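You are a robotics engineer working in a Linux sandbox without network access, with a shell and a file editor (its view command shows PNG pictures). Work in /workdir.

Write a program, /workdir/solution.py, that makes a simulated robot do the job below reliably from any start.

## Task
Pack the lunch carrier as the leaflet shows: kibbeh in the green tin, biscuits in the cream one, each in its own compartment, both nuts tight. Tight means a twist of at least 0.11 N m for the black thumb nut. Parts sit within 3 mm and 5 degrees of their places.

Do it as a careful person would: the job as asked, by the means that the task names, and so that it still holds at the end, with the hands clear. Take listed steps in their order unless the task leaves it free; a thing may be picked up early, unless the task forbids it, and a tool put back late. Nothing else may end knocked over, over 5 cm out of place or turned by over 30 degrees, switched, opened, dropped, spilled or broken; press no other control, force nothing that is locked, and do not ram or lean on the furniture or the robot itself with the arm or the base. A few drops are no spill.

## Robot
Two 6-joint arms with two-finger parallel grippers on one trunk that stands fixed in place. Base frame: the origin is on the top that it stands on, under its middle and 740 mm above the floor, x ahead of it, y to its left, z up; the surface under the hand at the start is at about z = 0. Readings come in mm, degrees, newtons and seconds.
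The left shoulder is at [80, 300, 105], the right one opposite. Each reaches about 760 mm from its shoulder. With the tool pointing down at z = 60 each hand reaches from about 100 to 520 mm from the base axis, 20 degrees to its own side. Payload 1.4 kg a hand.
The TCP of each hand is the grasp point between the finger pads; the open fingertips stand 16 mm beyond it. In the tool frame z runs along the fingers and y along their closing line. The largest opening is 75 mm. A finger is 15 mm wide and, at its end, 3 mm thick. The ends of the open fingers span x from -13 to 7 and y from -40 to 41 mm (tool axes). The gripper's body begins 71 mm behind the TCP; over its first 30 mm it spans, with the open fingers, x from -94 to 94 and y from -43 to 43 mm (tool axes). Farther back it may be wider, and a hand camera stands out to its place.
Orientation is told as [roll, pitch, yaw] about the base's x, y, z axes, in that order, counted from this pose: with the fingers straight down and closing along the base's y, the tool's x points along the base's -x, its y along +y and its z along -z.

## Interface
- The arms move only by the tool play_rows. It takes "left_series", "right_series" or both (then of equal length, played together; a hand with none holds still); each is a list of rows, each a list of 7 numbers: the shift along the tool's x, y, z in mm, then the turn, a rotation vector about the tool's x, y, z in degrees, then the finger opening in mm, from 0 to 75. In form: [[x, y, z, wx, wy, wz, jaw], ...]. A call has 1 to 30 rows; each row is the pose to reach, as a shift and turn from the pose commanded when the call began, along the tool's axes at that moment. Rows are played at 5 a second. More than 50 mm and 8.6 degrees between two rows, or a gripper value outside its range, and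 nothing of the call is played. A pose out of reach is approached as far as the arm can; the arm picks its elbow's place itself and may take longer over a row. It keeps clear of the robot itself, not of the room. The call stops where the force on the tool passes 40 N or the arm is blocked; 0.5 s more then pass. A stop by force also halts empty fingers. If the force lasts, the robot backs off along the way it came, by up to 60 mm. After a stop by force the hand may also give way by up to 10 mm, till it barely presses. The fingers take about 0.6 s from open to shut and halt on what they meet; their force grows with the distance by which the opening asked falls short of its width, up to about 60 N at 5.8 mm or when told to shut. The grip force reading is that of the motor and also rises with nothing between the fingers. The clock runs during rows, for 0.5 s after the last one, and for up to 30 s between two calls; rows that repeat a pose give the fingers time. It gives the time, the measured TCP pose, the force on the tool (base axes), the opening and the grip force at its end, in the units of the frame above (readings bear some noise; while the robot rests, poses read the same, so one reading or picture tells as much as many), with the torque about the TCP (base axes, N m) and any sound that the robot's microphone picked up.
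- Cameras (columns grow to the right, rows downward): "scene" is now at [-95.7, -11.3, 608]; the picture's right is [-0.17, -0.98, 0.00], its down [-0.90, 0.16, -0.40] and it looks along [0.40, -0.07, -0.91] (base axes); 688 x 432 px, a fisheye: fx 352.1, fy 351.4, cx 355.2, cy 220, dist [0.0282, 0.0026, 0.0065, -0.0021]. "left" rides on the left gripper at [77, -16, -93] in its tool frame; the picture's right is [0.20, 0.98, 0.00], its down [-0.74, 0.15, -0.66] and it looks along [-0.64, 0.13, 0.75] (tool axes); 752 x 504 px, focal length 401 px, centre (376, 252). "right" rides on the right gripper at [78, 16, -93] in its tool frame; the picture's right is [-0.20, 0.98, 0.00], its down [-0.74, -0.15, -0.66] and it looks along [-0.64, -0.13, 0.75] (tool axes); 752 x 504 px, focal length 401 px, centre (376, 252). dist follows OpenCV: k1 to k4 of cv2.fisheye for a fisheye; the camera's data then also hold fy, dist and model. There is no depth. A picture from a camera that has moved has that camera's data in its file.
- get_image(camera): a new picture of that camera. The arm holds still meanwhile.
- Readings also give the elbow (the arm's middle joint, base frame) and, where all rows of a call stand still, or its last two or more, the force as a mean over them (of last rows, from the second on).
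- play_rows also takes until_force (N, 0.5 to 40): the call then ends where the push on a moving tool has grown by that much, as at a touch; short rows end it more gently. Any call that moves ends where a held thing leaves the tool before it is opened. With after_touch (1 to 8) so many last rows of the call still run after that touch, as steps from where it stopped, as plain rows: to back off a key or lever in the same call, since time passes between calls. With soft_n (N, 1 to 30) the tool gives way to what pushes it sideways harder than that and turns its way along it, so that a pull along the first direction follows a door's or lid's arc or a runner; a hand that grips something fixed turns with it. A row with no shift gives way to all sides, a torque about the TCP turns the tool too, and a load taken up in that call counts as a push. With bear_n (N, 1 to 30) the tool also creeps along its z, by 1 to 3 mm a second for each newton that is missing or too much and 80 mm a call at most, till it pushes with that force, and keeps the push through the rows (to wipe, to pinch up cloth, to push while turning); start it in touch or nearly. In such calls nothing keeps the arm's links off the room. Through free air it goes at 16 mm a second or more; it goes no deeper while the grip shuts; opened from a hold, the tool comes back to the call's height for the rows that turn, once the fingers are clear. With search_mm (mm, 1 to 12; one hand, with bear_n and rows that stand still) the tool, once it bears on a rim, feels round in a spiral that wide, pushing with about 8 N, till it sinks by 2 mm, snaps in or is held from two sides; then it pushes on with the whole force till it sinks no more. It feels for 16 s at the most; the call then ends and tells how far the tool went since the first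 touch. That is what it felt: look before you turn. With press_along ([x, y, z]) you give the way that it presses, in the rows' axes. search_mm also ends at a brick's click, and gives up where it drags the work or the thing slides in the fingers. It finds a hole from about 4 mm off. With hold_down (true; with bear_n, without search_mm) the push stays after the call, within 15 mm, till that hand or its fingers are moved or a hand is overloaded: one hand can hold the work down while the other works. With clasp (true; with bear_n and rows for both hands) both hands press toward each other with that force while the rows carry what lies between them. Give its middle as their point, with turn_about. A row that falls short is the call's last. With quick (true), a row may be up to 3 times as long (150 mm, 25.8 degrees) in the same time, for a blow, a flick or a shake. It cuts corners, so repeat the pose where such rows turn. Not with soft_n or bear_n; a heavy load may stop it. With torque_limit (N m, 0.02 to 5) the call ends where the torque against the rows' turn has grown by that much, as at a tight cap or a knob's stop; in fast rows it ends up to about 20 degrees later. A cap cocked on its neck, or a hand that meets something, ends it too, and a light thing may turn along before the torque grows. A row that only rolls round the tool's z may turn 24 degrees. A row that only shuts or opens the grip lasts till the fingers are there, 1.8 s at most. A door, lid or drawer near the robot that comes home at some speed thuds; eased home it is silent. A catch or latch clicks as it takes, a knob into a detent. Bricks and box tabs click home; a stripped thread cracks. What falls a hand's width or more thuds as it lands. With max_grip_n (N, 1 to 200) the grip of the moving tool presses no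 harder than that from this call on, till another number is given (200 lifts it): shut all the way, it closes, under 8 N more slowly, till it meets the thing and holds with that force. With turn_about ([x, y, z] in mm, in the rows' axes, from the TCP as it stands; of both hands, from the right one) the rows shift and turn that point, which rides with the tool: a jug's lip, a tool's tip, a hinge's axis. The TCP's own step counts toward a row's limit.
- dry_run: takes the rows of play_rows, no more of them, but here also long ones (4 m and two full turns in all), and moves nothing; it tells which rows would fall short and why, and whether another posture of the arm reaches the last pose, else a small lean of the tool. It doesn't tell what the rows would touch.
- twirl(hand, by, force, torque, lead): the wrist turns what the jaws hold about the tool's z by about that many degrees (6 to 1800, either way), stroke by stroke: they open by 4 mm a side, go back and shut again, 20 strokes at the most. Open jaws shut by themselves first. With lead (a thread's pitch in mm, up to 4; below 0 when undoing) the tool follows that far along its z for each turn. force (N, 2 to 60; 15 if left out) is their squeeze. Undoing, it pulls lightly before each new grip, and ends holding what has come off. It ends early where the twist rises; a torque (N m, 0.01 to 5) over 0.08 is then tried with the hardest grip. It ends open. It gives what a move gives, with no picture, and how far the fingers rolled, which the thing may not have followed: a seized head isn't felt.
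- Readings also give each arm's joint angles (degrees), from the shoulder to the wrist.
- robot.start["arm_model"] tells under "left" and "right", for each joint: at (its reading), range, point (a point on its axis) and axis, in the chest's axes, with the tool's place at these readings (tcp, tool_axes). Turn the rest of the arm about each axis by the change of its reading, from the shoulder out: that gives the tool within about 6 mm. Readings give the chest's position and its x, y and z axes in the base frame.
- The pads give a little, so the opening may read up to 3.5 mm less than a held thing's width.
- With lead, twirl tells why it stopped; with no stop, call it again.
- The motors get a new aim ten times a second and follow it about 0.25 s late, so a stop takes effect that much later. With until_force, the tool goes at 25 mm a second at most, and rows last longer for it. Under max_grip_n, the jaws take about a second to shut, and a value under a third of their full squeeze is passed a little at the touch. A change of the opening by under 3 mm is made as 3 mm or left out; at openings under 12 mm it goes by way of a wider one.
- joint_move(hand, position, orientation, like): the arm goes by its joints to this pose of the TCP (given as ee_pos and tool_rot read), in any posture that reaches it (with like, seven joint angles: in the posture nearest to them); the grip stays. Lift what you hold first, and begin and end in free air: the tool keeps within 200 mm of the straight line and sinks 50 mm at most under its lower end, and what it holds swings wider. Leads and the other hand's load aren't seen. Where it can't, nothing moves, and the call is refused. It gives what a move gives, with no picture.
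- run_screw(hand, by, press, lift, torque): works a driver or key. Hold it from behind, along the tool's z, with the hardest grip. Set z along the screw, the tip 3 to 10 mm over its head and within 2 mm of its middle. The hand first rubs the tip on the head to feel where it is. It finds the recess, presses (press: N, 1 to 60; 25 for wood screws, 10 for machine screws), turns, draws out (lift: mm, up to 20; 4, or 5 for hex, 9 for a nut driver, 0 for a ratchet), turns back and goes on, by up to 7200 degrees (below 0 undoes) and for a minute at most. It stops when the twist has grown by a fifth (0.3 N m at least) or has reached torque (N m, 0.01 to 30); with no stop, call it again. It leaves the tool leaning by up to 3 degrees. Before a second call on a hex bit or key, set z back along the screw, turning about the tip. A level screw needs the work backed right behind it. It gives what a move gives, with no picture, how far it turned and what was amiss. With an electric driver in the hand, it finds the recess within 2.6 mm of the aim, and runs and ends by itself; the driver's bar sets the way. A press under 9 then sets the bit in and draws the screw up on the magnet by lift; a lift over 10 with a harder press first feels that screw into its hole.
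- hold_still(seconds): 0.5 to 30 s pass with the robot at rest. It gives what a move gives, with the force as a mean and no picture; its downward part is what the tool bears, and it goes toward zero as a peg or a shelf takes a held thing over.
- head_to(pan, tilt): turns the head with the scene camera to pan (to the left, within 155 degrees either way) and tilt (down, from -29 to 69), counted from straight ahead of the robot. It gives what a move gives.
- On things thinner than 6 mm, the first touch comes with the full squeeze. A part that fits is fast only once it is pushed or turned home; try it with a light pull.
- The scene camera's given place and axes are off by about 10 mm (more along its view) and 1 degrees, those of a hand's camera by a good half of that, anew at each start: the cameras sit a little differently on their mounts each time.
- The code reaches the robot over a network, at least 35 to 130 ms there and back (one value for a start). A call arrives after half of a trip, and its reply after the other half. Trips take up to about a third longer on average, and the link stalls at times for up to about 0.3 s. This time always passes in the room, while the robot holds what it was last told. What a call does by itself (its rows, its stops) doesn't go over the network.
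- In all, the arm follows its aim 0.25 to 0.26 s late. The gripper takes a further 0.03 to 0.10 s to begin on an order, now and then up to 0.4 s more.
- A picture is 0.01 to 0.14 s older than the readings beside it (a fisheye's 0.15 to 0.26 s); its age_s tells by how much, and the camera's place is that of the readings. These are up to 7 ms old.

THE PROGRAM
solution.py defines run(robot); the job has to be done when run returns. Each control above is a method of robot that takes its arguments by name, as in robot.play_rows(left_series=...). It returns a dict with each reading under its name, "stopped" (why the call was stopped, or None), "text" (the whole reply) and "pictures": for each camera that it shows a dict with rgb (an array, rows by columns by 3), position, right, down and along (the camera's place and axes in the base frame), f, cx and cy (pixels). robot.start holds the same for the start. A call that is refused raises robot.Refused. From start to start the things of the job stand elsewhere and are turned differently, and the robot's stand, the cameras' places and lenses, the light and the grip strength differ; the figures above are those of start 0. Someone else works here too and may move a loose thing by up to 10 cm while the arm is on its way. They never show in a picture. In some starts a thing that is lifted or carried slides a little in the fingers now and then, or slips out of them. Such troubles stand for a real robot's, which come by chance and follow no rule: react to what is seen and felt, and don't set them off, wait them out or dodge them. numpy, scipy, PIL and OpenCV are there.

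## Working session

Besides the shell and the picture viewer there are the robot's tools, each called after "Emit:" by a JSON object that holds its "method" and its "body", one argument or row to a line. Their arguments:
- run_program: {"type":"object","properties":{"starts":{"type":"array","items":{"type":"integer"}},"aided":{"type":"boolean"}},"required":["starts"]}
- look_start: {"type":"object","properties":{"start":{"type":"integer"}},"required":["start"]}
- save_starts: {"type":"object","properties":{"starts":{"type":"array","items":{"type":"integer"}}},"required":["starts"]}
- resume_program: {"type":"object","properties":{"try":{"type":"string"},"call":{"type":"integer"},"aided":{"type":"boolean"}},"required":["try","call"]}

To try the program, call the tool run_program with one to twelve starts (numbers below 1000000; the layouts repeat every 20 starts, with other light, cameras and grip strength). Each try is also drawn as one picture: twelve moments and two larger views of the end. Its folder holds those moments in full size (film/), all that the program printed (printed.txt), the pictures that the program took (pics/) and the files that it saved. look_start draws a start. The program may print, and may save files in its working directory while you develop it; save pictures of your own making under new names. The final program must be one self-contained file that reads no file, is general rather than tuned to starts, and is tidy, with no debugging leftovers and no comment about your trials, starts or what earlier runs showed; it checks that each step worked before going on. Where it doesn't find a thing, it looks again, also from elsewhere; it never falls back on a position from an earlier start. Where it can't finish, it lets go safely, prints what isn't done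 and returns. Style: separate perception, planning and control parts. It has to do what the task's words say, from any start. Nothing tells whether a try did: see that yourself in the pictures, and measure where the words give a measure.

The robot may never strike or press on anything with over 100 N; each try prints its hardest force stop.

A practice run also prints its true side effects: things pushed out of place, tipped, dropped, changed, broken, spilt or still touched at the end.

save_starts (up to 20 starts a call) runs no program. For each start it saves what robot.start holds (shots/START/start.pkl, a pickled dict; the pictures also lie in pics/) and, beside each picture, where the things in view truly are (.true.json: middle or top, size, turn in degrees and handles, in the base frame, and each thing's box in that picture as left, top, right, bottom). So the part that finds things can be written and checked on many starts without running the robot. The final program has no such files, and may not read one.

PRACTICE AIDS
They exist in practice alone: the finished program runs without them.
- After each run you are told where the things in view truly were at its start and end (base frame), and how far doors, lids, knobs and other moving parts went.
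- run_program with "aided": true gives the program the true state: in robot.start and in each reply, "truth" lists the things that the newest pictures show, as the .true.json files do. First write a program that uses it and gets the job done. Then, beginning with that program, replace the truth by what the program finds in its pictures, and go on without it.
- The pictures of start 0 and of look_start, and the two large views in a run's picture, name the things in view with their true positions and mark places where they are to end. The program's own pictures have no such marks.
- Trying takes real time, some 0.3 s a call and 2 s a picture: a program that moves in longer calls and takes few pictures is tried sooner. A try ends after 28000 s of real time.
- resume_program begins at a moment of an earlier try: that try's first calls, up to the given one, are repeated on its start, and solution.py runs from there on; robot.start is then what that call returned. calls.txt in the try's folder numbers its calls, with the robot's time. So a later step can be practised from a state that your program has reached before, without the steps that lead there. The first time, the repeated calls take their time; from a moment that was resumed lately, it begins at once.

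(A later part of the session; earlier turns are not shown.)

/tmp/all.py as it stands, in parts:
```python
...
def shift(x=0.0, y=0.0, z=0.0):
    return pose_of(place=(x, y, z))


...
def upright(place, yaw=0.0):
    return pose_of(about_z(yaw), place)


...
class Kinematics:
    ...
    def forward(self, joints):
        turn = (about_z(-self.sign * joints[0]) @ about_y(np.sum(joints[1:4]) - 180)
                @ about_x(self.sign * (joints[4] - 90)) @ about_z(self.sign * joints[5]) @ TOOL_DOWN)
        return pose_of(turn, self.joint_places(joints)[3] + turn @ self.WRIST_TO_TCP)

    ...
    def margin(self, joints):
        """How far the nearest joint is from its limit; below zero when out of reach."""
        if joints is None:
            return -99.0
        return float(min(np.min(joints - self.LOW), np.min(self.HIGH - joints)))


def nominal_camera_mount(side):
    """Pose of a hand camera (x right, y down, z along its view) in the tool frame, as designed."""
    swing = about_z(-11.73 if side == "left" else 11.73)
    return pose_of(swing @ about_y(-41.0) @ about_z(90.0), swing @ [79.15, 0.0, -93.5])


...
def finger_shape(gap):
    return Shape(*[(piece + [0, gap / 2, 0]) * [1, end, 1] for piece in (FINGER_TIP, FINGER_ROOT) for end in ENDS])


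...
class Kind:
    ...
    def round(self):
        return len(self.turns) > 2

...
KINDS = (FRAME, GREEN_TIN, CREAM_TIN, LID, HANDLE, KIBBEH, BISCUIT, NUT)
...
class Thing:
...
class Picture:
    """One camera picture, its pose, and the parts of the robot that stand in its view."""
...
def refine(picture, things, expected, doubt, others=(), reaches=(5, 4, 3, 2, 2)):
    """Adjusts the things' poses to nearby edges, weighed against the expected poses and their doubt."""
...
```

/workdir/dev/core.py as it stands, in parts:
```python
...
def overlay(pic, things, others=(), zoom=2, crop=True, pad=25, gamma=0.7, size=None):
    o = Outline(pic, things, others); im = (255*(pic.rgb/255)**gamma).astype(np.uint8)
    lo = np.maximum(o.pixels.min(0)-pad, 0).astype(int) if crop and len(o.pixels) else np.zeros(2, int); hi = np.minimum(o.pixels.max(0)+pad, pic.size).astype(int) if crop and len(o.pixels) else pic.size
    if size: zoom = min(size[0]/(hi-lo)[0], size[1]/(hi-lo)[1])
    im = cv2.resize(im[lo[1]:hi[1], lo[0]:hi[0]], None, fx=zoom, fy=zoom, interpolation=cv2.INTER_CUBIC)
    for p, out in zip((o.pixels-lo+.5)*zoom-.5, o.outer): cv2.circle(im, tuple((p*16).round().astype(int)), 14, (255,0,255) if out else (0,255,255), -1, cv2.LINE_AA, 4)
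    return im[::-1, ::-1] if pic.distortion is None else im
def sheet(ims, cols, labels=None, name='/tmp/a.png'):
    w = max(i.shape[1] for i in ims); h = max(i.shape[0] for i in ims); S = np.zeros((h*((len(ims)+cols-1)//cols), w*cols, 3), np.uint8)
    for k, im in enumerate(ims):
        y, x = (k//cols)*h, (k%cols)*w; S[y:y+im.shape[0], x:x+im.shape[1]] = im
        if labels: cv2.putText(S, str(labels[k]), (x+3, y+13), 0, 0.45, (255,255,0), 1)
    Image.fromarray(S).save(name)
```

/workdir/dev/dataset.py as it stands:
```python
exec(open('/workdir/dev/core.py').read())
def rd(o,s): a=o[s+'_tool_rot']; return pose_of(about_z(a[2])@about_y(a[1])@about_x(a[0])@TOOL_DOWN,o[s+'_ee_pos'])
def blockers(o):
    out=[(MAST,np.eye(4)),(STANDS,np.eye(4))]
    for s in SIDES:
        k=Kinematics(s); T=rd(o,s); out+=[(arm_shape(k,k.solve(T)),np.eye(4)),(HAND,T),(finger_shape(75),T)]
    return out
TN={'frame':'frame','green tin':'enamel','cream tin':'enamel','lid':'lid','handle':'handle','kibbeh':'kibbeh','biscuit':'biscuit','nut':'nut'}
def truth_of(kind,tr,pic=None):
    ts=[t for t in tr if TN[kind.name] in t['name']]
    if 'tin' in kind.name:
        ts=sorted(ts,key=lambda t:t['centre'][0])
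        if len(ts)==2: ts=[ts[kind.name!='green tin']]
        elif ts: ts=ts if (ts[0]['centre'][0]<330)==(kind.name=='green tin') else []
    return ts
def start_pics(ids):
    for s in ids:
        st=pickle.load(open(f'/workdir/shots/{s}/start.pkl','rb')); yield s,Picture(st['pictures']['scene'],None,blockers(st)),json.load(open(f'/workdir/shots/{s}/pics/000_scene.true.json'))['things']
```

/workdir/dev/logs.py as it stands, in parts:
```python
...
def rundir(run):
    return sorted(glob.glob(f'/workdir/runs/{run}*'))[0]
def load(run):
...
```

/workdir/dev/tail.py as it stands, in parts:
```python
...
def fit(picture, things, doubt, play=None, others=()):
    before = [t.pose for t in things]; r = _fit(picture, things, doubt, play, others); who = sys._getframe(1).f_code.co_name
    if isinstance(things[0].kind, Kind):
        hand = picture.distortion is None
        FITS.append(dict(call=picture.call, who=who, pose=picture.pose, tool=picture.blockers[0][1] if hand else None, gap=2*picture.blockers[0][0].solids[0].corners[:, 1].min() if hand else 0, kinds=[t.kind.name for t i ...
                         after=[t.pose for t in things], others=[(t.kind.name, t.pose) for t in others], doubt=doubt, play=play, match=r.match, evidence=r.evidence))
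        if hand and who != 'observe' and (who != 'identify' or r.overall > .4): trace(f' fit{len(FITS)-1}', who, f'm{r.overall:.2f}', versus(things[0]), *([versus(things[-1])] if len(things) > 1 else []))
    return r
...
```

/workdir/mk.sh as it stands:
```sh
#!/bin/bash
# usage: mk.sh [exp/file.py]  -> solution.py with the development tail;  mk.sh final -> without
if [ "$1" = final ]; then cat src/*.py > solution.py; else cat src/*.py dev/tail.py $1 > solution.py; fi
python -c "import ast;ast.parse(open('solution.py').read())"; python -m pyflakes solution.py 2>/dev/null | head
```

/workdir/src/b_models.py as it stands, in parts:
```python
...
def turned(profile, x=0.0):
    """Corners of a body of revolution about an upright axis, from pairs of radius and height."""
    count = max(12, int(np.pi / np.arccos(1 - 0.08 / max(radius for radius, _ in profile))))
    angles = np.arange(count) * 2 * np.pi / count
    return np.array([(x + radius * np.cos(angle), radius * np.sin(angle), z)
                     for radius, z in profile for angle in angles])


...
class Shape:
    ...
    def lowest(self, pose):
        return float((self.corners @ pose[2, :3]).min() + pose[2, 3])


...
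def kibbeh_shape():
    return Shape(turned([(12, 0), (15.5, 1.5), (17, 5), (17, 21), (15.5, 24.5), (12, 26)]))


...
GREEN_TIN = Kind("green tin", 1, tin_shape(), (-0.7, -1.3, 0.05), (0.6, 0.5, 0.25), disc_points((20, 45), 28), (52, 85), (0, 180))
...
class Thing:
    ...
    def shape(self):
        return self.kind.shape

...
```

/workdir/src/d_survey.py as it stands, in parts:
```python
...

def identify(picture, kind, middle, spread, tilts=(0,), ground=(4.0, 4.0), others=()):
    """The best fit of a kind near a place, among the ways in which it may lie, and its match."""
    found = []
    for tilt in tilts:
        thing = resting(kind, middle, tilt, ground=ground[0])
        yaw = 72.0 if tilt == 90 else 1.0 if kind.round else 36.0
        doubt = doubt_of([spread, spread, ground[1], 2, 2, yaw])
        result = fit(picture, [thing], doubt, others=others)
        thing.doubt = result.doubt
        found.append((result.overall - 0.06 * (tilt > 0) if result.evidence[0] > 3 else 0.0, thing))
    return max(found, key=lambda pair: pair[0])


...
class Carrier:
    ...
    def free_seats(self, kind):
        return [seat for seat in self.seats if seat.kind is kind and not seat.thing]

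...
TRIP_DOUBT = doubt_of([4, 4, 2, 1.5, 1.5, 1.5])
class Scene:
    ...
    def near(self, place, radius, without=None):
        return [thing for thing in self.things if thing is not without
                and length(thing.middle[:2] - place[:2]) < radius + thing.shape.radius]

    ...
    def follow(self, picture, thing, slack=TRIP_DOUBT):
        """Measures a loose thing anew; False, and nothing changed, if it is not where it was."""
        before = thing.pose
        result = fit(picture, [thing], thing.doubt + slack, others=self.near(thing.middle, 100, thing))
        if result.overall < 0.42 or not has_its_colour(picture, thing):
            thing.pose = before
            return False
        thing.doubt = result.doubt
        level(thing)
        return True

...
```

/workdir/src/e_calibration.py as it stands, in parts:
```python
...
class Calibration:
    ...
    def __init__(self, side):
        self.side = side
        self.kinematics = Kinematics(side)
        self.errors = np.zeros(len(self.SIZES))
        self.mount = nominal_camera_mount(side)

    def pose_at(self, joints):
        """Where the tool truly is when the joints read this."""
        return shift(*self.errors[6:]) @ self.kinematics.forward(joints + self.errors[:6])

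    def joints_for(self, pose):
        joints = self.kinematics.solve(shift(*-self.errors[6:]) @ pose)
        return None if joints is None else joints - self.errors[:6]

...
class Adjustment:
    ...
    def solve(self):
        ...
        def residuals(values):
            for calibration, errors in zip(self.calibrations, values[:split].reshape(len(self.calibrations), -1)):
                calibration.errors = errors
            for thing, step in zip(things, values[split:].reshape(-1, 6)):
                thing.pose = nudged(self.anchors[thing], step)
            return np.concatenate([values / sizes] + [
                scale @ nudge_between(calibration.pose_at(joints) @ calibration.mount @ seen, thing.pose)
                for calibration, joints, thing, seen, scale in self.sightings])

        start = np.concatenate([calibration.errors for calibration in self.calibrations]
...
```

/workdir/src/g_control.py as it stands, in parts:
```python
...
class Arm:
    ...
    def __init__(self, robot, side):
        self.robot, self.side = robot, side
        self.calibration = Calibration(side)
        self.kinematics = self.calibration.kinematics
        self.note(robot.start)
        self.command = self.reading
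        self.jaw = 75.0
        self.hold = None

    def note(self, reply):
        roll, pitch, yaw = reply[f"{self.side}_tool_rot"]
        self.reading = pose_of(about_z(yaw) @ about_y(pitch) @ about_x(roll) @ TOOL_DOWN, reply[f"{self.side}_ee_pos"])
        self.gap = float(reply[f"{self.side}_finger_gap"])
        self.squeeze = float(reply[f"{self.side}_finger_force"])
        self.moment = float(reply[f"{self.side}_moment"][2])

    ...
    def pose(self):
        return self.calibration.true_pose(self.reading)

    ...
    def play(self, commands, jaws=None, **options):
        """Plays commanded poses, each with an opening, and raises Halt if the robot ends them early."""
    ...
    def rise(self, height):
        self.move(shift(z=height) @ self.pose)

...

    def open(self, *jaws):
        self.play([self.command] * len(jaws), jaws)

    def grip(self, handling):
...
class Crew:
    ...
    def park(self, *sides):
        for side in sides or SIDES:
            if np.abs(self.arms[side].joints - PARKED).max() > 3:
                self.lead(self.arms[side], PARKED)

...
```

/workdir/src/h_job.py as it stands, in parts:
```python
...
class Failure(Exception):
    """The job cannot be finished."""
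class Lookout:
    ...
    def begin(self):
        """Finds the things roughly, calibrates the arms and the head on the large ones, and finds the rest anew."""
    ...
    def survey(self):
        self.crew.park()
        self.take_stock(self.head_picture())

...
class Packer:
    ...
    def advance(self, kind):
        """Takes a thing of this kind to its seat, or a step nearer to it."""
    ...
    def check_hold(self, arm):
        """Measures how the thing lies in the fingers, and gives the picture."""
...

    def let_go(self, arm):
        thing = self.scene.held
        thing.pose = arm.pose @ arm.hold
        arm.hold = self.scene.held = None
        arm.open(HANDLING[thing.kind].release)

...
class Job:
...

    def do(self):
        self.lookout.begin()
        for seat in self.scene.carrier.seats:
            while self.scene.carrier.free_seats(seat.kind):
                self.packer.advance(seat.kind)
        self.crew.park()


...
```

Emit:
{"method": "run_program", "body": {
  "starts": [0],
  "aided": true
}}

```text
start 0: the program ran to its end; ended at 214 s after 155 calls; force stops 0; side effects: kibbeh is still touched; picture: runs/028_start0/film.png
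truly, at the start (base frame, mm): lunch carrier frame middle [216.0, 31.0, 56.0], turned -1.0 degrees; enamel tin middle [256.0, 302.0, 28.0], turned 120.0 degrees; enamel tin middle [426.0, 300.0, 28.0], turned -90.0 degrees; kibbeh ball middle [154.0, -101.0, 13.0], turned -18.0 degrees; maamoul biscuit middle [237.0, -173.0, 21.0], turned -90.0 degrees; kibbeh ball middle [307.0, -108.0, 21.0], turned -90.0 degrees; maamoul biscuit middle [307.0, -173.0, 21.0], turned -90.0 degrees; kibbeh ball middle [400.0, 0.0, 13.0], turned 87.0 degrees; maamoul biscuit middle [401.0, -169.0, 21.0], turned -36.0 degrees; kibbeh ball middle [472.0, 25.0, 13.0], turned -31.0 degrees; maamoul biscuit middle [419.0, 132.0, 13.0], turned -26.0 degrees; carrier lid middle [425.0, -293.0, 22.0], turned -90.0 degrees; carrying handle middle [315.0, -283.0, 35.0], turned -90.0 degrees; black thumb nut middle [252.0, -255.0, 18.0], turned 6.0 degrees; black thumb nut middle [205.0, -327.0, 18.0], turned -176.0 degrees; tin board middle [350.0, 300.0, 4.0], turned -90.0 degrees
truly, at the end (base frame, mm): lunch carrier frame middle [216.0, 31.0, 56.0], turned -1.0 degrees; enamel tin middle [215.0, 32.0, 28.0], turned 90.0 degrees; kibbeh ball middle [154.0, -101.0, 13.0], turned -18.0 degrees; maamoul biscuit middle [237.0, -173.0, 21.0], turned -90.0 degrees; kibbeh ball middle [307.0, -108.0, 21.0], turned -90.0 degrees; maamoul biscuit middle [307.0, -173.0, 21.0], turned -90.0 degrees; kibbeh ball middle [400.0, -1.0, 13.0], turned 87.0 degrees; maamoul biscuit middle [401.0, -169.0, 21.0], turned -36.0 degrees; kibbeh ball middle [472.0, 25.0, 13.0], turned -31.0 degrees; maamoul biscuit middle [419.0, 132.0, 13.0], turned -26.0 degrees; carrier lid middle [425.0, -293.0, 22.0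], turned -90.0 degrees; carrying handle middle [315.0, -283.0, 35.0], turned -90.0 degrees; black thumb nut middle [252.0, -255.0, 18.0], turned 6.0 degrees; black thumb nut middle [205.0, -327.0, 18.0], turned -176.0 degrees; lunch carrier leaflet middle [615.0, 40.0, 133.0], turned -90.0 degrees; pastry board middle [345.0, -228.0, 4.0], turned -90.0 degrees
 line 1615, in open
    self.play([self.command] * len(jaws), jaws)
    ~~~~~~~~~^^^^^^^^^^^^^^^^^^^^^^^^^^^^^^^^^^
  File "solution.py", line 1580, in play
    raise Halt(reason)
<run_path>.Halt: stopped in row 2 (left hand): the held thing left the tool; the commanded pose is now the measured one
```

```bash
cd /workdir && cat runs/028_start0/trace.txt | cut -c1-900
```

```text
5 9s take_stock green tin err[ 4.7  6.2 -1.7] y-86.3 t0.8/0; cream tin err[6.3 5.1 0.7] y-87.3 t0.9/0; lid err[ 1.5 -2.7 -2.9] t1.2/0; handle err[ 3.4 -5.3 -6.4] y-0.6 t0.7/0; kibbeh err[ 0.2 -0.3  3. ] t0.1/0; kibbeh err[-2.5 -0.6  3. ] t0.3/0; kibbeh err[ 5.5 -2.9 -6.9] t0.3/0; kibbeh err[ 3.7 -0.2  2.2] t0.2/0; biscuit err[-3.7 -1.3  6.9] t0.2/0; biscuit err[-2.2 -3.8 -5.3] t0.0/0; biscuit err[  63.3 -189.2   -4.6] t0.1/0; biscuit err[ 4.1 -4.3 -3.5] t0.1/0; nut err[ 1.1 -5.2 -5.8] t0.0/0; nut err[-0.1 -5.4 -5.8] t0.0/0; frame err[-0.4  0.5  0. ] y-0.4 t0.0/0
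29 48s observe left 1 [-0.1  0.   0.  -0.2 -0.2  2.1  0.2  0.1 -0.8]
29 48s observe left 1 [-0.1  0.3 -0.1 -0.7 -1.9  2.1  0.1  0.4 -0.5]
29 48s observe left 1 [-0.1  0.2 -0.1 -0.7 -1.8  2.1  0.2  0.8 -0.4]
29 48s observe left 1 [-0.1  0.3 -0.  -0.8 -1.5  2.1  0.1  0.9 -3.3]
29 48s observe left 1 [-0.1  0.1  0.2 -0.7 -1.5  3.6  0.2  1.  -3.6]
29 48s observe left 1 [-0.1 -0.1  0.2 -0.7 -1.8  3.2  0.2  1.  -3.4]
29 48s observe left 1 [-0.1 -0.   0.1 -0.7 -1.7  3.4  0.2  1.  -3.2]
29 48s observe left 1 [-0.1 -0.   0.  -0.7 -1.7  3.3  0.2  1.  -3.3]
55 99s observe right 2 [-0.   0.1  0.1 -0.1  0.8 -1.1  0.2 -0.2 -0.9]
55 99s observe right 2 [ 0.  -0.6  0.1  0.2  1.7 -2.4  0.3  0.2 -3.6]
55 99s observe right 1 [ 0.  -0.6  0.1  0.1  1.6 -2.7  0.2  0.1 -3.9]
55 99s observe right 1 [-0.2 -0.   0.   0.2  1.8 -2.7 -0.2  2.2 -3. ]
55 99s observe right 1 [-0.1  0.1  0.   0.1  1.9 -2.8 -0.6  2.  -3.1]
55 99s observe right 1 [-0.1  0.3 -0.1  0.   1.9 -2.8 -0.6  1.4 -1.7]
55 99s observe right 1 [-0.1  0.5 -0.1  0.   1.9 -2.8 -0.5  1.3 -1.4]
55 99s observe right 2 [-0.1  0.5 -0.1  0.   1.9 -2.9 -0.5  1.3 -1.5]
57 117s take_stock green tin err[ 2.2 -4.2 -2.8] y89.8 t0.4/0; cream tin err[ 3.9 -3.8 -1.4] y-89.3 t0.7/0; lid err[-1.2 -6.7 -2.5] t0.7/0; handle err[-0.9 -5.9 -2.5] y-0.4 t0.3/0; kibbeh err[-2.  -5.7  1.9] t0.4/0; kibbeh err[-2.6 -6.2  2.7] t0.1/0; kibbeh err[ 3.8 -7.8 -6.7] t0.3/0; kibbeh err[-1.  -6.4  2.8] t0.2/0; biscuit err[-7.7 -9.2  6.4] t0.2/0; biscuit err[ 0.4 -6.4 -2.1] t0.1/0; biscuit err[-4.3 -8.7 -5. ] t0.1/0; biscuit err[  62.4 -192.5   -5. ] t0.1/0; nut err[ 1.2 -8.9 -5.6] t0.0/0; nut err[-0.9 -8.8 -5. ] t0.1/0; frame err[ 3.4 -4.7  0. ] y-0.6 t0.4/0
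57 117s advance green tin
57 117s choose left lean12 cost2.2 at[258.2 297.8  25.2]
60 124s  fit71 follow m0.71 green tin err[ 2.9 -5.3 -2.1] y89.6 t1.1/0
60 124s choose left lean12 cost1.8 at[258.9 296.7  25.9]
63 127s  fit72 follow m0.69 green tin err[ 3.5 -5.  -2.2] y89.7 t1.0/0
78 138s descend left -2.2 err[-0.5  0.5 -2.2  0.2  0.   0. ]
79 139s grip jaw0 gap2.2 f59.9
82 142s  fit73 follow_held m0.46 green tin err[ 4.2 -5.5 -1.8] y89.4 t0.7/1
82 142s seat [0. 0. 8.] heading-90
85 146s  fit74 follow_held m0.49 green tin err[ 5.7 -5.   0. ] y88.1 t0.9/1
85 146s  fit75 measure m0.76 frame err[ 4.3 -5.2  0.4] y-0.6 t0.4/0
88 149s descend left -0.1 err[ 0.4 -0.  -0.1  0.1  0.  -0.2]
90 150s  fit76 follow_held m0.48 green tin err[ 6.1 -4.7  0. ] y88.8 t0.6/1
90 150s  fit77 measure m0.78 frame err[ 4.3 -5.3  0.5] y-0.6 t0.5/0
98 156s descend left -0.4 err[-0.4  1.3 -0.4  0.1  0.1  0. ]
100 157s  fit78 follow_held m0.49 green tin err[ 5.8 -5.2  0. ] y89.0 t0.5/1
100 157s  fit79 measure m0.77 frame err[ 4.5 -5.2  0.6] y-0.6 t0.5/0
130 180s descend left 1.2 err[-0.1  0.   1.2  0.1  0.1 -0.1]
134 184s  fit80 measure m0.67 frame err[ 3.5 -6.2  0.5] y-0.7 t0.5/0 green tin err[ 4.3 -6.2  0.9] y89.4 t0.6/0
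134 184s accept [-0.   1.1  0.4 -0.   0.1  1.1]
134 184s accept True
134 184s advance kibbeh
134 184s choose left lean24 cost4.0 at[397.4  -6.2  15.7]
137 190s  fit81 identify m0.91 kibbeh err[ 6.6 -8.6 -3.7] t1.1/0
137 190s  fit82 identify m0.57 kibbeh err[ 1.3 -1.6  3.3] t95.0/0
137 190s  fit83 follow m0.91 kibbeh err[ 8.6 -7.9 -4. ] t1.1/0
137 190s choose left lean12 cost4.0 at[406.6  -8.6   9.3]
140 194s  fit84 follow m0.90 kibbeh err[ 5.2 -9.2 -3.2] t0.4/0
149 201s descend left -0.5 err[-0.8  0.9 -0.5  0.  -0.1  0.2]
155 214s !! {'stopped': 'stopped in row 2 (left hand): the held thing left the tool; the commanded pose is now the measured one'}
155 214s TROUBLE grip Halt('stopped in row 2 (left hand): the held thing left the tool; the commanded pose is now the measured one')
155 214s ~~~~~~^^
  File "solution.py", line 1935, in do
    self.packer.advance(seat.kind)
    ~~~~~~~~~~~~~~~~~~~^^^^^^^^^^^
  File "solution.py", line 1992, in g
    try: r = f(self, *a, **k)
             ~^^^^^^^^^^^^^^^
  File "solution.py", line 1778, in advance
    self.fetch(kind)
    ~~~~~~~~~~^^^^^^
  File "solution.py", line 1811, in fetch
    arm.grip(handling)
    ~~~~~~~~^^^^^^^^^^
  File "solution.py", line 1992, in g
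    try: r = f(self, *a, **k)
             ~^^^^^^^^^^^^^^^
  File "solution.py", line 1622, in grip
    self.open(38.5, jaw)
    ~~~~~~~~~^^^^^^^^^^^
  File "solution.py", line 1615, in open
    self.play([self.command] * len(jaws), jaws)
    ~~~~~~~~~^^^^^^^^^^^^^^^^^^^^^^^^^^^^^^^^^^
  File "solution.py", line 1580, in play
    raise Halt(reason)
<run_path>.Halt: stopped in row 2 (left hand): the held thing left the tool; the commanded pose is now the measured one

155 214s END real 263s cpu 36s
```

```bash
cd /workdir && cat > dev/fits.py <<'E'
# usage: fits.py RUN cols N.. (overlay of logged fits; Nb = before the fit; Nf = full picture)
exec(open('/workdir/dev/dataset.py').read())
KN={k.name:k for k in KINDS}
def load_fits(run):
    return logs.load(run), *pickle.load(open(logs.rundir(run)+'/fits.pkl','rb'))
def revive(L,f,key='after'):
    p=list(L[f['call']]['out']['pictures'].values())[-1]; d=dict(p,rgb=logs.rgb(p))
    pic=Picture(d,f['pose']) if f['tool'] is None else Picture(dict(d,cx=d['cx']-.5,cy=d['cy']-.5),f['pose'],[(finger_shape(round(f['gap'])),f['tool'])])
    return pic,[Thing(KN[k],T) for k,T in zip(f['kinds'],f[key])],[Thing(KN[k],T) for k,T in f['others']]
if __name__=='__main__' and sys.argv[0].endswith('fits.py'):
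    L,F,S=load_fits(sys.argv[1]); cols=int(sys.argv[2]); ims=[]; n=len(sys.argv)-3
    for a in sys.argv[3:]:
        f=F[int(a.rstrip('bf'))]; pic,th,ot=revive(L,f,'before' if 'b' in a else 'after')
        ims.append(overlay(pic,th,ot,crop='f' not in a,size=(1300/cols,min(1300/cols*.75,900/((n+cols-1)//cols)))))
    sheet(ims,cols,sys.argv[3:])
E
python dev/fits.py 028 2 71f 74f 79f 81
```

```text
(no output)
```

View /tmp/a.png

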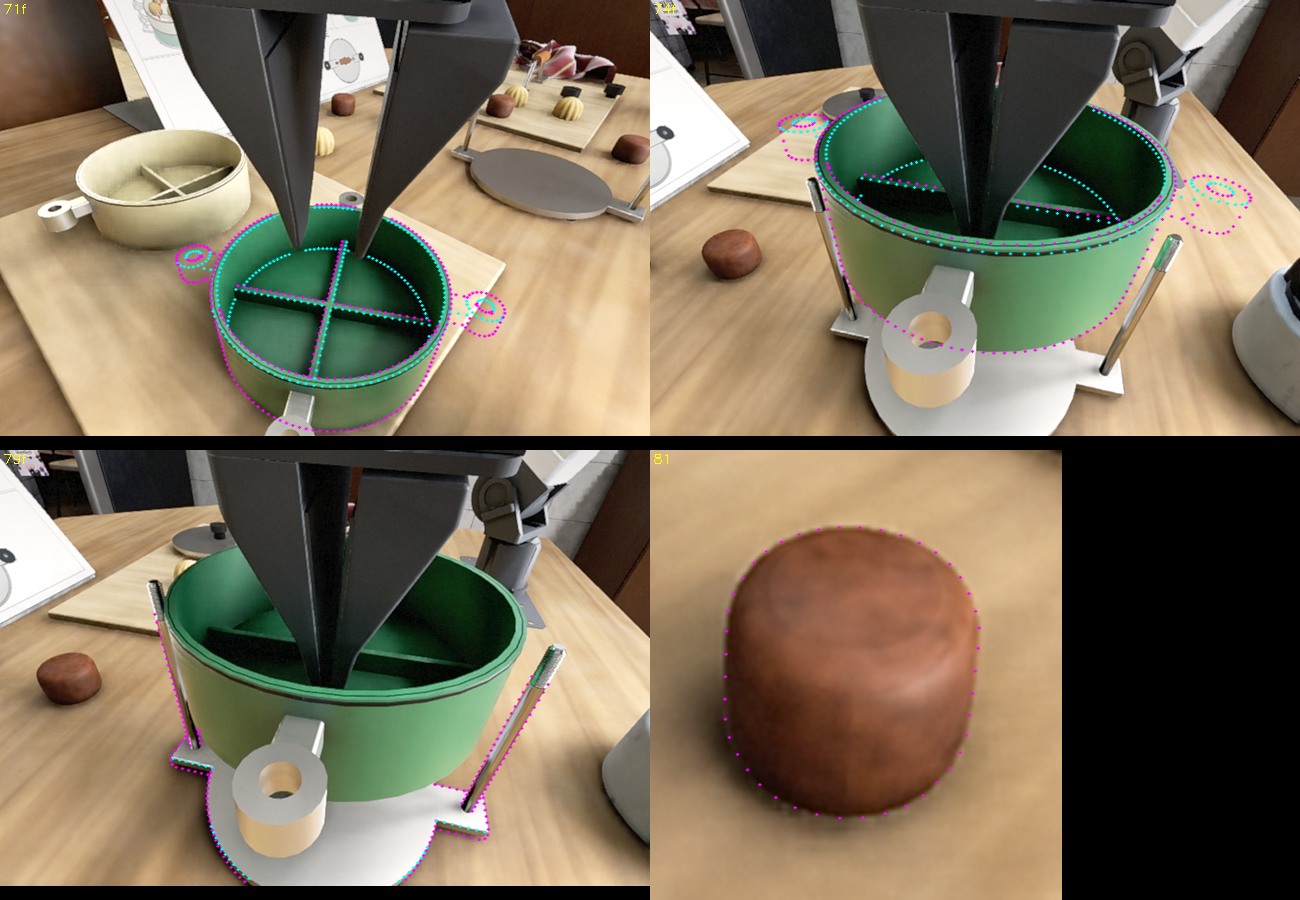

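```bash
cd /workdir && python - <<'E'
def sub(p,*pairs):
    s=open(p).read()
    for a,b in zip(pairs[::2],pairs[1::2]):
        assert s.count(a)==1,(p,s.count(a),a)
        s=s.replace(a,b)
    open(p,'w').write(s)
open('/workdir/dev/sub.py','w').write('''def sub(p,*pairs):
    p='/workdir/'+p; s=open(p).read()
    for a,b in zip(pairs[::2],pairs[1::2]):
        assert s.count(a)==1,(p,s.count(a),a)
        s=s.replace(a,b)
    open(p,'w').write(s)
''')
sub('src/g_control.py','''            self.open(38.5, jaw)
''','''            self.open(38.5)
            self.open(jaw)
''','''    def open(self, *jaws):
        self.play([self.command] * len(jaws), jaws)
''','''    def open(self, jaw):
        self.play([self.command], [jaw])
''','''        self.note(robot.start)
        self.command = self.reading
''','''        self.note(robot.start)
        self.command = self.reading
        self.calibration.home = self.joints
''')
sub('src/e_calibration.py','''        self.mount = nominal_camera_mount(side)

''','''        self.mount = nominal_camera_mount(side)
        self.home = None

''','''            return np.concatenate([values / sizes] + [
''','''            return np.concatenate([values / sizes] + [
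                (calibration.pose_at(calibration.home) - calibration.kinematics.forward(calibration.home))[:3, 3] / 2.5
                for calibration in self.calibrations] + [
''')
sub('src/d_survey.py','''        result = fit(picture, [thing], doubt, others=others)
        thing.doubt = result.doubt
        found.append((result.overall - 0.06 * (tilt > 0) if result.evidence[0] > 3 else 0.0, thing))
''','''        result = fit_either_way(picture, thing, doubt, others)
        thing.doubt = result.doubt
        found.append((result.overall - 0.06 * (tilt > 0) if result.evidence[0] > 3 else 0.0, thing))
''','''def identify(picture''','''def fit_either_way(picture, thing, doubt, others):
    """Fits one thing; a tin, whose dividers look the same after a quarter turn, is also tried so."""
    result = fit(picture, [thing], doubt, others=others)
    if thing.shape is GREEN_TIN.shape:
        twin = Thing(thing.kind, thing.pose @ upright((0, 0, 0), 90))
        rival = refine(picture, [twin], [twin.pose], doubt, others)
        if rival.overall > result.overall:
            thing.pose, result = twin.pose, rival
    return result


def identify(picture''','''        result = fit(picture, [thing], thing.doubt + slack, others=self.near(thing.middle, 100, thing))
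''','''        others = self.near(thing.middle, 100, thing)
        if slack is TRIP_DOUBT:
            result = fit_either_way(picture, thing, thing.doubt + slack, others)
        else:
            result = fit(picture, [thing], thing.doubt + slack, others=others)
''')
sub('src/h_job.py','''    def do(self):
        self.lookout.begin()
        for seat in self.scene.carrier.seats:
            while self.scene.carrier.free_seats(seat.kind):
                self.packer.advance(seat.kind)
        self.crew.park()
''','''        self.patience = 6

    def do(self):
        self.lookout.begin()
        for seat in self.scene.carrier.seats:
            while self.scene.carrier.free_seats(seat.kind):
                try:
                    self.packer.advance(seat.kind)
                except Trouble as trouble:
                    self.recover(trouble)
        self.crew.park()

    def recover(self, trouble):
        self.patience -= 1
        if self.patience < 0:
            raise Failure(str(trouble))
        for arm in self.crew.arms.values():
            self.packer.back_off(arm)
        if self.scene.held is None:
            self.lookout.survey()
''','''    def let_go(self, arm):''','''    def back_off(self, arm):
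        """Lifts the hand straight out of whatever it is in, and finds out whether it still holds its thing."""
        shapes = [(finger_shape(round(arm.gap)), arm.pose)]
        if arm.hold is not None:
            shapes.append((self.scene.held.shape, arm.pose @ arm.hold))
        elif arm.jaw < 36:
            arm.open(arm.gap + 8)
        tops = [thing.top for thing in self.scene.near(arm.pose[:3, 3], 30, self.scene.held)]
        height = max(tops, default=30) + 8 - min(shape.lowest(pose) for shape, pose in shapes)
        while height > 0 and arm.kinematics.margin(arm.calibration.joints_for(shift(z=height) @ arm.pose)) < 0:
            height -= 5
        if height > 0:
            arm.rise(height)
        if arm.hold is not None:
            try:
                self.check_hold(arm)
            except Trouble:
                arm.hold = self.scene.held = None

    def let_go(self, arm):''')
sub('src/b_models.py','turned([(12, 0), (15.5, 1.5), (17, 5), (17, 21), (15.5, 24.5), (12, 26)])','turned([(11.5, 0), (15, 1.6), (16.5, 5), (16.5, 21), (15, 24.4), (11.5, 26)])')
E
./mk.sh
```

```text
(no output)
```

Emit:
{"method": "run_program", "body": {
  "starts": [0,1,2,5],
  "aided": true
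}}

```text
start 0: the program ran to its end; ended at 810 s after 635 calls; force stops 0; side effects: kibbeh broken; kibbeh broken; picture: runs/029_start0/film.png
truly, at the start (base frame, mm): lunch carrier frame middle [216.0, 31.0, 56.0], turned -1.0 degrees; enamel tin middle [256.0, 302.0, 28.0], turned 120.0 degrees; enamel tin middle [426.0, 300.0, 28.0], turned -90.0 degrees; kibbeh ball middle [154.0, -101.0, 13.0], turned -18.0 degrees; maamoul biscuit middle [237.0, -173.0, 21.0], turned -90.0 degrees; kibbeh ball middle [307.0, -108.0, 21.0], turned -90.0 degrees; maamoul biscuit middle [307.0, -173.0, 21.0], turned -90.0 degrees; kibbeh ball middle [400.0, 0.0, 13.0], turned 87.0 degrees; maamoul biscuit middle [401.0, -169.0, 21.0], turned -36.0 degrees; kibbeh ball middle [472.0, 25.0, 13.0], turned -31.0 degrees; maamoul biscuit middle [419.0, 132.0, 13.0], turned -26.0 degrees; carrier lid middle [425.0, -293.0, 22.0], turned -90.0 degrees; carrying handle middle [315.0, -283.0, 35.0], turned -90.0 degrees; black thumb nut middle [252.0, -255.0, 18.0], turned 6.0 degrees; black thumb nut middle [205.0, -327.0, 18.0], turned -176.0 degrees; tin board middle [350.0, 300.0, 4.0], turned -90.0 degrees
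truly, at the end (base frame, mm): lunch carrier frame middle [216.0, 31.0, 56.0], turned -1.0 degrees; enamel tin middle [216.0, 32.0, 28.0], turned -1.0 degrees; enamel tin middle [426.0, 300.0, 28.0], turned -90.0 degrees; kibbeh ball middle [189.0, -1.0, 53.0], turned -136.0 degrees; maamoul biscuit middle [237.0, -173.0, 21.0], turned -90.0 degrees; kibbeh ball middle [235.0, 52.0, 25.0], turned -107.0 degrees; maamoul biscuit middle [307.0, -173.0, 21.0], turned -90.0 degrees; kibbeh ball middle [192.0, 56.0, 25.0], turned 101.0 degrees; maamoul biscuit middle [401.0, -169.0, 21.0], turned -36.0 degrees; kibbeh ball middle [197.0, 11.0, 28.0], turned -56.0 degrees; maamoul biscuit middle [419.0, 132.0, 13.0], turned -26.0 degrees; carrier lid middle [425.0, -293.0, 22.0], turned -90.0 degrees; carrying handle middle [315.0, -283.0, 35.0], turned -90.0 degrees; black thumb nut middle [252.0, -255.0, 18.0], turned 6.0 degrees; black thumb nut middle [205.0, -327.0, 18.0], turned -176.0 degrees; yellow t-shirt middle [310.0, 567.0, 36.0], its own corners (two of the hem, then the upper outer ends) [[241.0, 573.0, 1.0], [304.0, 562.0, 1.0], [367.0, 506.0, 12.0], [251.0, 623.0, 4.0]], the middle of its top edge [396.0, 564.0, 2.0], 17% lying open
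ookout.search(kind)
    ~~~~~~~~~~~~~~~~~~~^^^^^^
  File "solution.py", line 2045, in g
    try: r = f(self, *a, **k)
             ~^^^^^^^^^^^^^^^
  File "solution.py", line 1767, in search
    raise Failure(f"a {kind.name} is nowhere to be seen")
<run_path>.Failure: a kibbeh is nowhere to be seen

start 1: the program ran to its end; ended at 245 s after 169 calls; force stops 0; side effects: none; picture: runs/029_start1/film.png
truly, at the start (base frame, mm): lunch carrier frame middle [197.0, 63.0, 56.0], turned 176.0 degrees; enamel tin middle [193.0, 356.0, 28.0], turned -95.0 degrees; enamel tin middle [357.0, 362.0, 28.0], turned -92.0 degrees; kibbeh ball middle [129.0, -98.0, 16.0], turned 155.0 degrees; maamoul biscuit middle [172.0, -164.0, 21.0], turned 148.0 degrees; kibbeh ball middle [257.0, -108.0, 21.0], turned -90.0 degrees; maamoul biscuit middle [257.0, -173.0, 21.0], turned -90.0 degrees; kibbeh ball middle [356.0, -85.0, 21.0], turned -123.0 degrees; maamoul biscuit middle [327.0, -173.0, 21.0], turned -90.0 degrees; kibbeh ball middle [411.0, 122.0, 13.0], turned 36.0 degrees; maamoul biscuit middle [402.0, -159.0, 21.0], turned 28.0 degrees; carrier lid middle [425.0, -303.0, 22.0], turned 122.0 degrees; carrying handle middle [265.0, -283.0, 35.0], turned -90.0 degrees; black thumb nut middle [225.0, -272.0, 18.0], turned 173.0 degrees; black thumb nut middle [19.0, -119.0, 10.0], turned -69.0 degrees; tin board middle [293.0, 309.0, 4.0], turned -90.0 degrees
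truly, at the end (base frame, mm): lunch carrier frame middle [197.0, 63.0, 56.0], turned 176.0 degrees; enamel tin middle [193.0, 356.0, 28.0], turned -95.0 degrees; enamel tin middle [357.0, 362.0, 28.0], turned -92.0 degrees; kibbeh ball middle [129.0, -98.0, 16.0], turned 155.0 degrees; maamoul biscuit middle [172.0, -164.0, 21.0], turned 148.0 degrees; kibbeh ball middle [257.0, -108.0, 21.0], turned -90.0 degrees; maamoul biscuit middle [257.0, -173.0, 21.0], turned -90.0 degrees; kibbeh ball middle [356.0, -85.0, 21.0], turned -123.0 degrees; maamoul biscuit middle [327.0, -173.0, 21.0], turned -90.0 degrees; kibbeh ball middle [411.0, 122.0, 13.0], turned 36.0 degrees; maamoul biscuit middle [402.0, -159.0, 21.0], turned 28.0 degrees; carrier lid middle [425.0, -303.0, 22.0], turned 122.0 degrees; carrying handle middle [265.0, -283.0, 35.0], turned -90.0 degrees; black thumb nut middle [225.0, -272.0, 18.0], turned 173.0 degrees; black thumb nut middle [19.0, -119.0, 10.0], turned -69.0 degrees; tin board middle [293.0, 309.0, 4.0], turned -90.0 degrees
79, in do
    self.recover(trouble)
    ~~~~~~~~~~~~^^^^^^^^^
  File "solution.py", line 1985, in recover
    raise Failure(str(trouble))
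<run_path>.Failure: left hand out of reach, approached as far as the arm can: row 1 (row 1: the arm would meet the robot's body; short by 3.0 mm and 0.0 degrees)

start 2: the program ran to its end; ended at 570 s after 462 calls; force stops 0; side effects: kibbeh is still touched; picture: runs/029_start2/film.png
truly, at the start (base frame, mm): lunch carrier frame middle [326.0, 207.0, 56.0], turned -47.0 degrees; enamel tin middle [292.0, 542.0, 28.0], turned 175.0 degrees; enamel tin middle [494.0, 513.0, 28.0], turned -180.0 degrees; kibbeh ball middle [124.0, 69.0, 13.0], turned -16.0 degrees; maamoul biscuit middle [237.0, -23.0, 21.0], turned -90.0 degrees; kibbeh ball middle [307.0, 42.0, 21.0], turned -90.0 degrees; maamoul biscuit middle [307.0, -23.0, 21.0], turned -90.0 degrees; kibbeh ball middle [377.0, 42.0, 21.0], turned -90.0 degrees; maamoul biscuit middle [377.0, -23.0, 21.0], turned -90.0 degrees; kibbeh ball middle [460.0, -13.0, 21.0], turned -162.0 degrees; maamoul biscuit middle [471.0, 160.0, 13.0], turned 73.0 degrees; carrier lid middle [465.0, -181.0, 22.0], turned 87.0 degrees; carrying handle middle [315.0, -133.0, 35.0], turned -90.0 degrees; black thumb nut middle [222.0, -116.0, 18.0], turned -22.0 degrees; black thumb nut middle [102.0, -26.0, 10.0], turned 108.0 degrees; napkin middle [335.0, -338.0, 17.0], its own corners [[328.0, -306.0, 1.0], [415.0, -334.0, 1.0], [340.0, -263.0, 27.0], [216.0, -285.0, 2.0]], 25% lying open
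truly, at the end (base frame, mm): lunch carrier frame middle [326.0, 207.0, 56.0], turned -47.0 degrees; enamel tin middle [326.0, 207.0, 28.0], turned 133.0 degrees; enamel tin middle [494.0, 513.0, 28.0], turned -180.0 degrees; kibbeh ball middle [291.0, 207.0, 25.0], turned 71.0 degrees; maamoul biscuit middle [237.0, -23.0, 21.0], turned -90.0 degrees; kibbeh ball middle [326.0, 244.0, 80.0], turned 111.0 degrees; maamoul biscuit middle [307.0, -23.0, 21.0], turned -90.0 degrees; kibbeh ball middle [181.0, 317.0, 16.0], turned -81.0 degrees; maamoul biscuit middle [377.0, -23.0, 21.0], turned -90.0 degrees; kibbeh ball middle [356.0, 206.0, 25.0], turned -136.0 degrees; maamoul biscuit middle [471.0, 160.0, 13.0], turned 73.0 degrees; carrier lid middle [465.0, -181.0, 22.0], turned 87.0 degrees; carrying handle middle [315.0, -133.0, 35.0], turned -90.0 degrees; black thumb nut middle [222.0, -116.0, 18.0], turned -22.0 degrees; black thumb nut middle [102.0, -26.0, 10.0], turned 108.0 degrees; tin board middle [350.0, 450.0, 4.0], turned -90.0 degrees

  File "solution.py", line 1993, in run
    Job(robot).do()
    ~~~~~~~~~~~~~^^
  File "solution.py", line 1979, in do
    self.recover(trouble)
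    ~~~~~~~~~~~~^^^^^^^^^
  File "solution.py", line 1985, in recover
    raise Failure(str(trouble))
<run_path>.Failure: the kibbeh has left the fingers

start 5: the program ran to its end; ended at 780 s after 706 calls; force stops 0; side effects: maamoul is still touched; picture: runs/029_start5/film.png
truly, at the start (base frame, mm): lunch carrier frame middle [294.0, 97.0, 56.0], turned -101.0 degrees; enamel tin middle [267.0, 412.0, 28.0], turned -75.0 degrees; enamel tin middle [510.0, 401.0, 28.0], turned 14.0 degrees; kibbeh ball middle [160.0, -45.0, 13.0], turned -146.0 degrees; maamoul biscuit middle [237.0, -123.0, 21.0], turned -90.0 degrees; kibbeh ball middle [307.0, -58.0, 21.0], turned -90.0 degrees; maamoul biscuit middle [307.0, -123.0, 21.0], turned -90.0 degrees; kibbeh ball middle [365.0, -73.0, 21.0], turned -37.0 degrees; maamoul biscuit middle [411.0, 62.0, 13.0], turned 160.0 degrees; kibbeh ball middle [467.0, 143.0, 13.0], turned -38.0 degrees; maamoul biscuit middle [473.0, 73.0, 13.0], turned 113.0 degrees; carrier lid middle [483.0, -242.0, 22.0], turned -9.0 degrees; carrying handle middle [315.0, -233.0, 35.0], turned -90.0 degrees; black thumb nut middle [212.0, -177.0, 18.0], turned -42.0 degrees; black thumb nut middle [198.0, -252.0, 18.0], turned 129.0 degrees; tin board middle [350.0, 350.0, 4.0], turned -90.0 degrees
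truly, at the end (base frame, mm): lunch carrier frame middle [294.0, 97.0, 56.0], turned -101.0 degrees; enamel tin middle [294.0, 96.0, 28.0], turned -100.0 degrees; enamel tin middle [294.0, 96.0, 68.0], turned -100.0 degrees; maamoul biscuit middle [321.0, 115.0, 65.0], turned -113.0 degrees; maamoul biscuit middle [276.0, 125.0, 65.0], turned -104.0 degrees; maamoul biscuit middle [411.0, 62.0, 13.0], turned 160.0 degrees; maamoul biscuit middle [473.0, 72.0, 51.0], turned 113.0 degrees; carrier lid middle [483.0, -242.0, 22.0], turned -9.0 degrees; carrying handle middle [315.0, -233.0, 35.0], turned -90.0 degrees; black thumb nut middle [212.0, -177.0, 18.0], turned -42.0 degrees; black thumb nut middle [198.0, -252.0, 18.0], turned 129.0 degrees; lunch carrier leaflet middle [615.0, 90.0, 133.0], turned -90.0 degrees; pastry board middle [345.0, -178.0, 4.0], turned -90.0 degrees; tin board middle [350.0, 350.0, 4.0], turned -90.0 degrees; napkin middle [335.0, -438.0, 17.0], its own corners [[328.0, -406.0, 1.0], [415.0, -434.0, 1.0], [340.0, -363.0, 27.0], [216.0, -385.0, 2.0]], 25% lying open
^^
  File "solution.py", line 1993, in run
    Job(robot).do()
    ~~~~~~~~~~~~~^^
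  File "solution.py", line 1979, in do
    self.recover(trouble)
    ~~~~~~~~~~~~^^^^^^^^^
  File "solution.py", line 1985, in recover
    raise Failure(str(trouble))
<run_path>.Failure: the left arm has no clear way
```

```bash
cd /workdir; for d in runs/029*; do echo $d; grep -E "TROUBLE|ERROR|!!|END|REFUSED|advance" $d/trace.txt | cut -c1-200 | sed 's/advance //' | tr '\n' ';'; echo; done
```

```text
runs/029_start0
57 115s green tin;133 181s kibbeh;173 222s TROUBLE Trouble('the kibbeh has left the fingers');177 230s !! {'heard': 'thud'};179 231s kibbeh;206 266s !! {'stopped': 'stopped in row 1 (left hand): the held thing left the tool; the commanded pose is now the measured one'};206 266s TROUBLE grip Halt('stopped in row 1 (left hand): the held thing left the tool; the commanded pose is now the measured one');210 274s kibbeh;274 338s kibbeh;334 396s kibbeh;395 458s TROUBLE seat Trouble('the kibbeh has left the fingers');398 462s kibbeh;401 466s TROUBLE seat Trouble('the kibbeh has left the fingers');406 475s kibbeh;528 592s !! {'stopped': 'stopped in row 5 (left hand): the held thing left the tool; the commanded pose is now the measured one'};528 592s TROUBLE seat Halt('stopped in row 5 (left hand): the held thing left the tool; the commanded pose is now the measured one');534 600s kibbeh;635 810s ERROR search Failure('a kibbeh is nowhere to be seen');    self.packer.advance(seat.kind);  File "solution.py", line 1798, in advance;635 810s END real 1118s cpu 75s;
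runs/029_start1
53 112s green tin;65 126s !! {'left hand out of reach, approached as far as the arm can': "row 1 (row 1: the arm would meet the robot's body; short by 3.0 mm and 0.0 degrees)"};65 126s TROUBLE descend Halt("left hand out of reach, approached as far as the arm can: row 1 (row 1: the arm would meet the robot's body; short by 3.0 mm and 0.0 degrees)");69 132s green tin;81 145s TROUBLE Trouble('the fingers met something above the green tin');85 150s green tin;99 165s !! {'left hand out of reach, approached as far as the arm can': "row 1 (row 1: the arm would meet the robot's body; short by 3.0 mm and 0.0 degrees)"};99 165s TROUBLE descend Halt("left hand out of reach, approached as far as the arm can: row 1 (row 1: the arm would meet the robot's body; short by 3.0 mm and 0.0 degrees)");103 171s green tin;115 184s TROUBLE Trouble('the fingers met something above the green tin');119 189s green tin;133 204s TROUBLE Trouble('the fingers met something above the green tin');137 210s green tin;153 226s TROUBLE Trouble('the fingers met something above the green tin');157 232s green tin;169 245s !! {'left hand out of reach, approached as far as the arm can': "row 1 (row 1: the arm would meet the robot's body; short by 3.0 mm and 0.0 degrees)"};169 245s TROUBLE descend Halt("left hand out of reach, approached as far as the arm can: row 1 (row 1: the arm would meet the robot's body; short by 3.0 mm and 0.0 degrees)");169 245s END real 333s cpu 33s;
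runs/029_start2
58 118s green tin;143 192s kibbeh;175 227s TROUBLE seat Trouble('the kibbeh has left the fingers');180 235s kibbeh;181 242s !! {'heard': 'thud'};239 293s kibbeh;275 335s TROUBLE seat Trouble('the kibbeh has left the fingers');280 343s kibbeh;281 347s !! {'heard': 'thud'};313 381s TROUBLE seat Trouble('the kibbeh has left the fingers');318 389s kibbeh;319 396s !! {'heard': 'thud'};379 448s kibbeh;383 463s TROUBLE Trouble('the kibbeh is not where it was');385 469s kibbeh;418 507s TROUBLE seat Trouble('the kibbeh has left the fingers');423 516s kibbeh;424 523s !! {'heard': 'thud'};427 526s TROUBLE Trouble('the kibbeh is not where it was');430 534s kibbeh;462 570s TROUBLE seat Trouble('the kibbeh has left the fingers');462 570s END real 814s cpu 55s;
runs/029_start5
56 117s green tin;133 183s kibbeh;161 211s !! {'stopped': 'stopped in row 1 (left hand): the held thing left the tool; the commanded pose is now the measured one'};161 211s TROUBLE grip Halt('stopped in row 1 (left hand): the held thing left the tool; the commanded pose is now the measured one');165 219s kibbeh;221 274s kibbeh;280 337s kibbeh;344 405s kibbeh;415 473s cream tin;481 537s biscuit;484 543s TROUBLE Trouble('the biscuit is not where it was');486 549s biscuit;489 556s TROUBLE Trouble('the biscuit is not where it was');492 562s biscuit;559 630s biscuit;603 686s biscuit;669 747s biscuit;699 775s TROUBLE seat Trouble('the left arm has no clear way');702 777s biscuit;702 777s TROUBLE seat Trouble('the left arm has no clear way');704 779s biscuit;704 779s TROUBLE seat Trouble('the left arm has no clear way');706 780s biscuit;706 780s TROUBLE seat Trouble('the left arm has no clear way');706 780s END real 1087s cpu 80s;
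```

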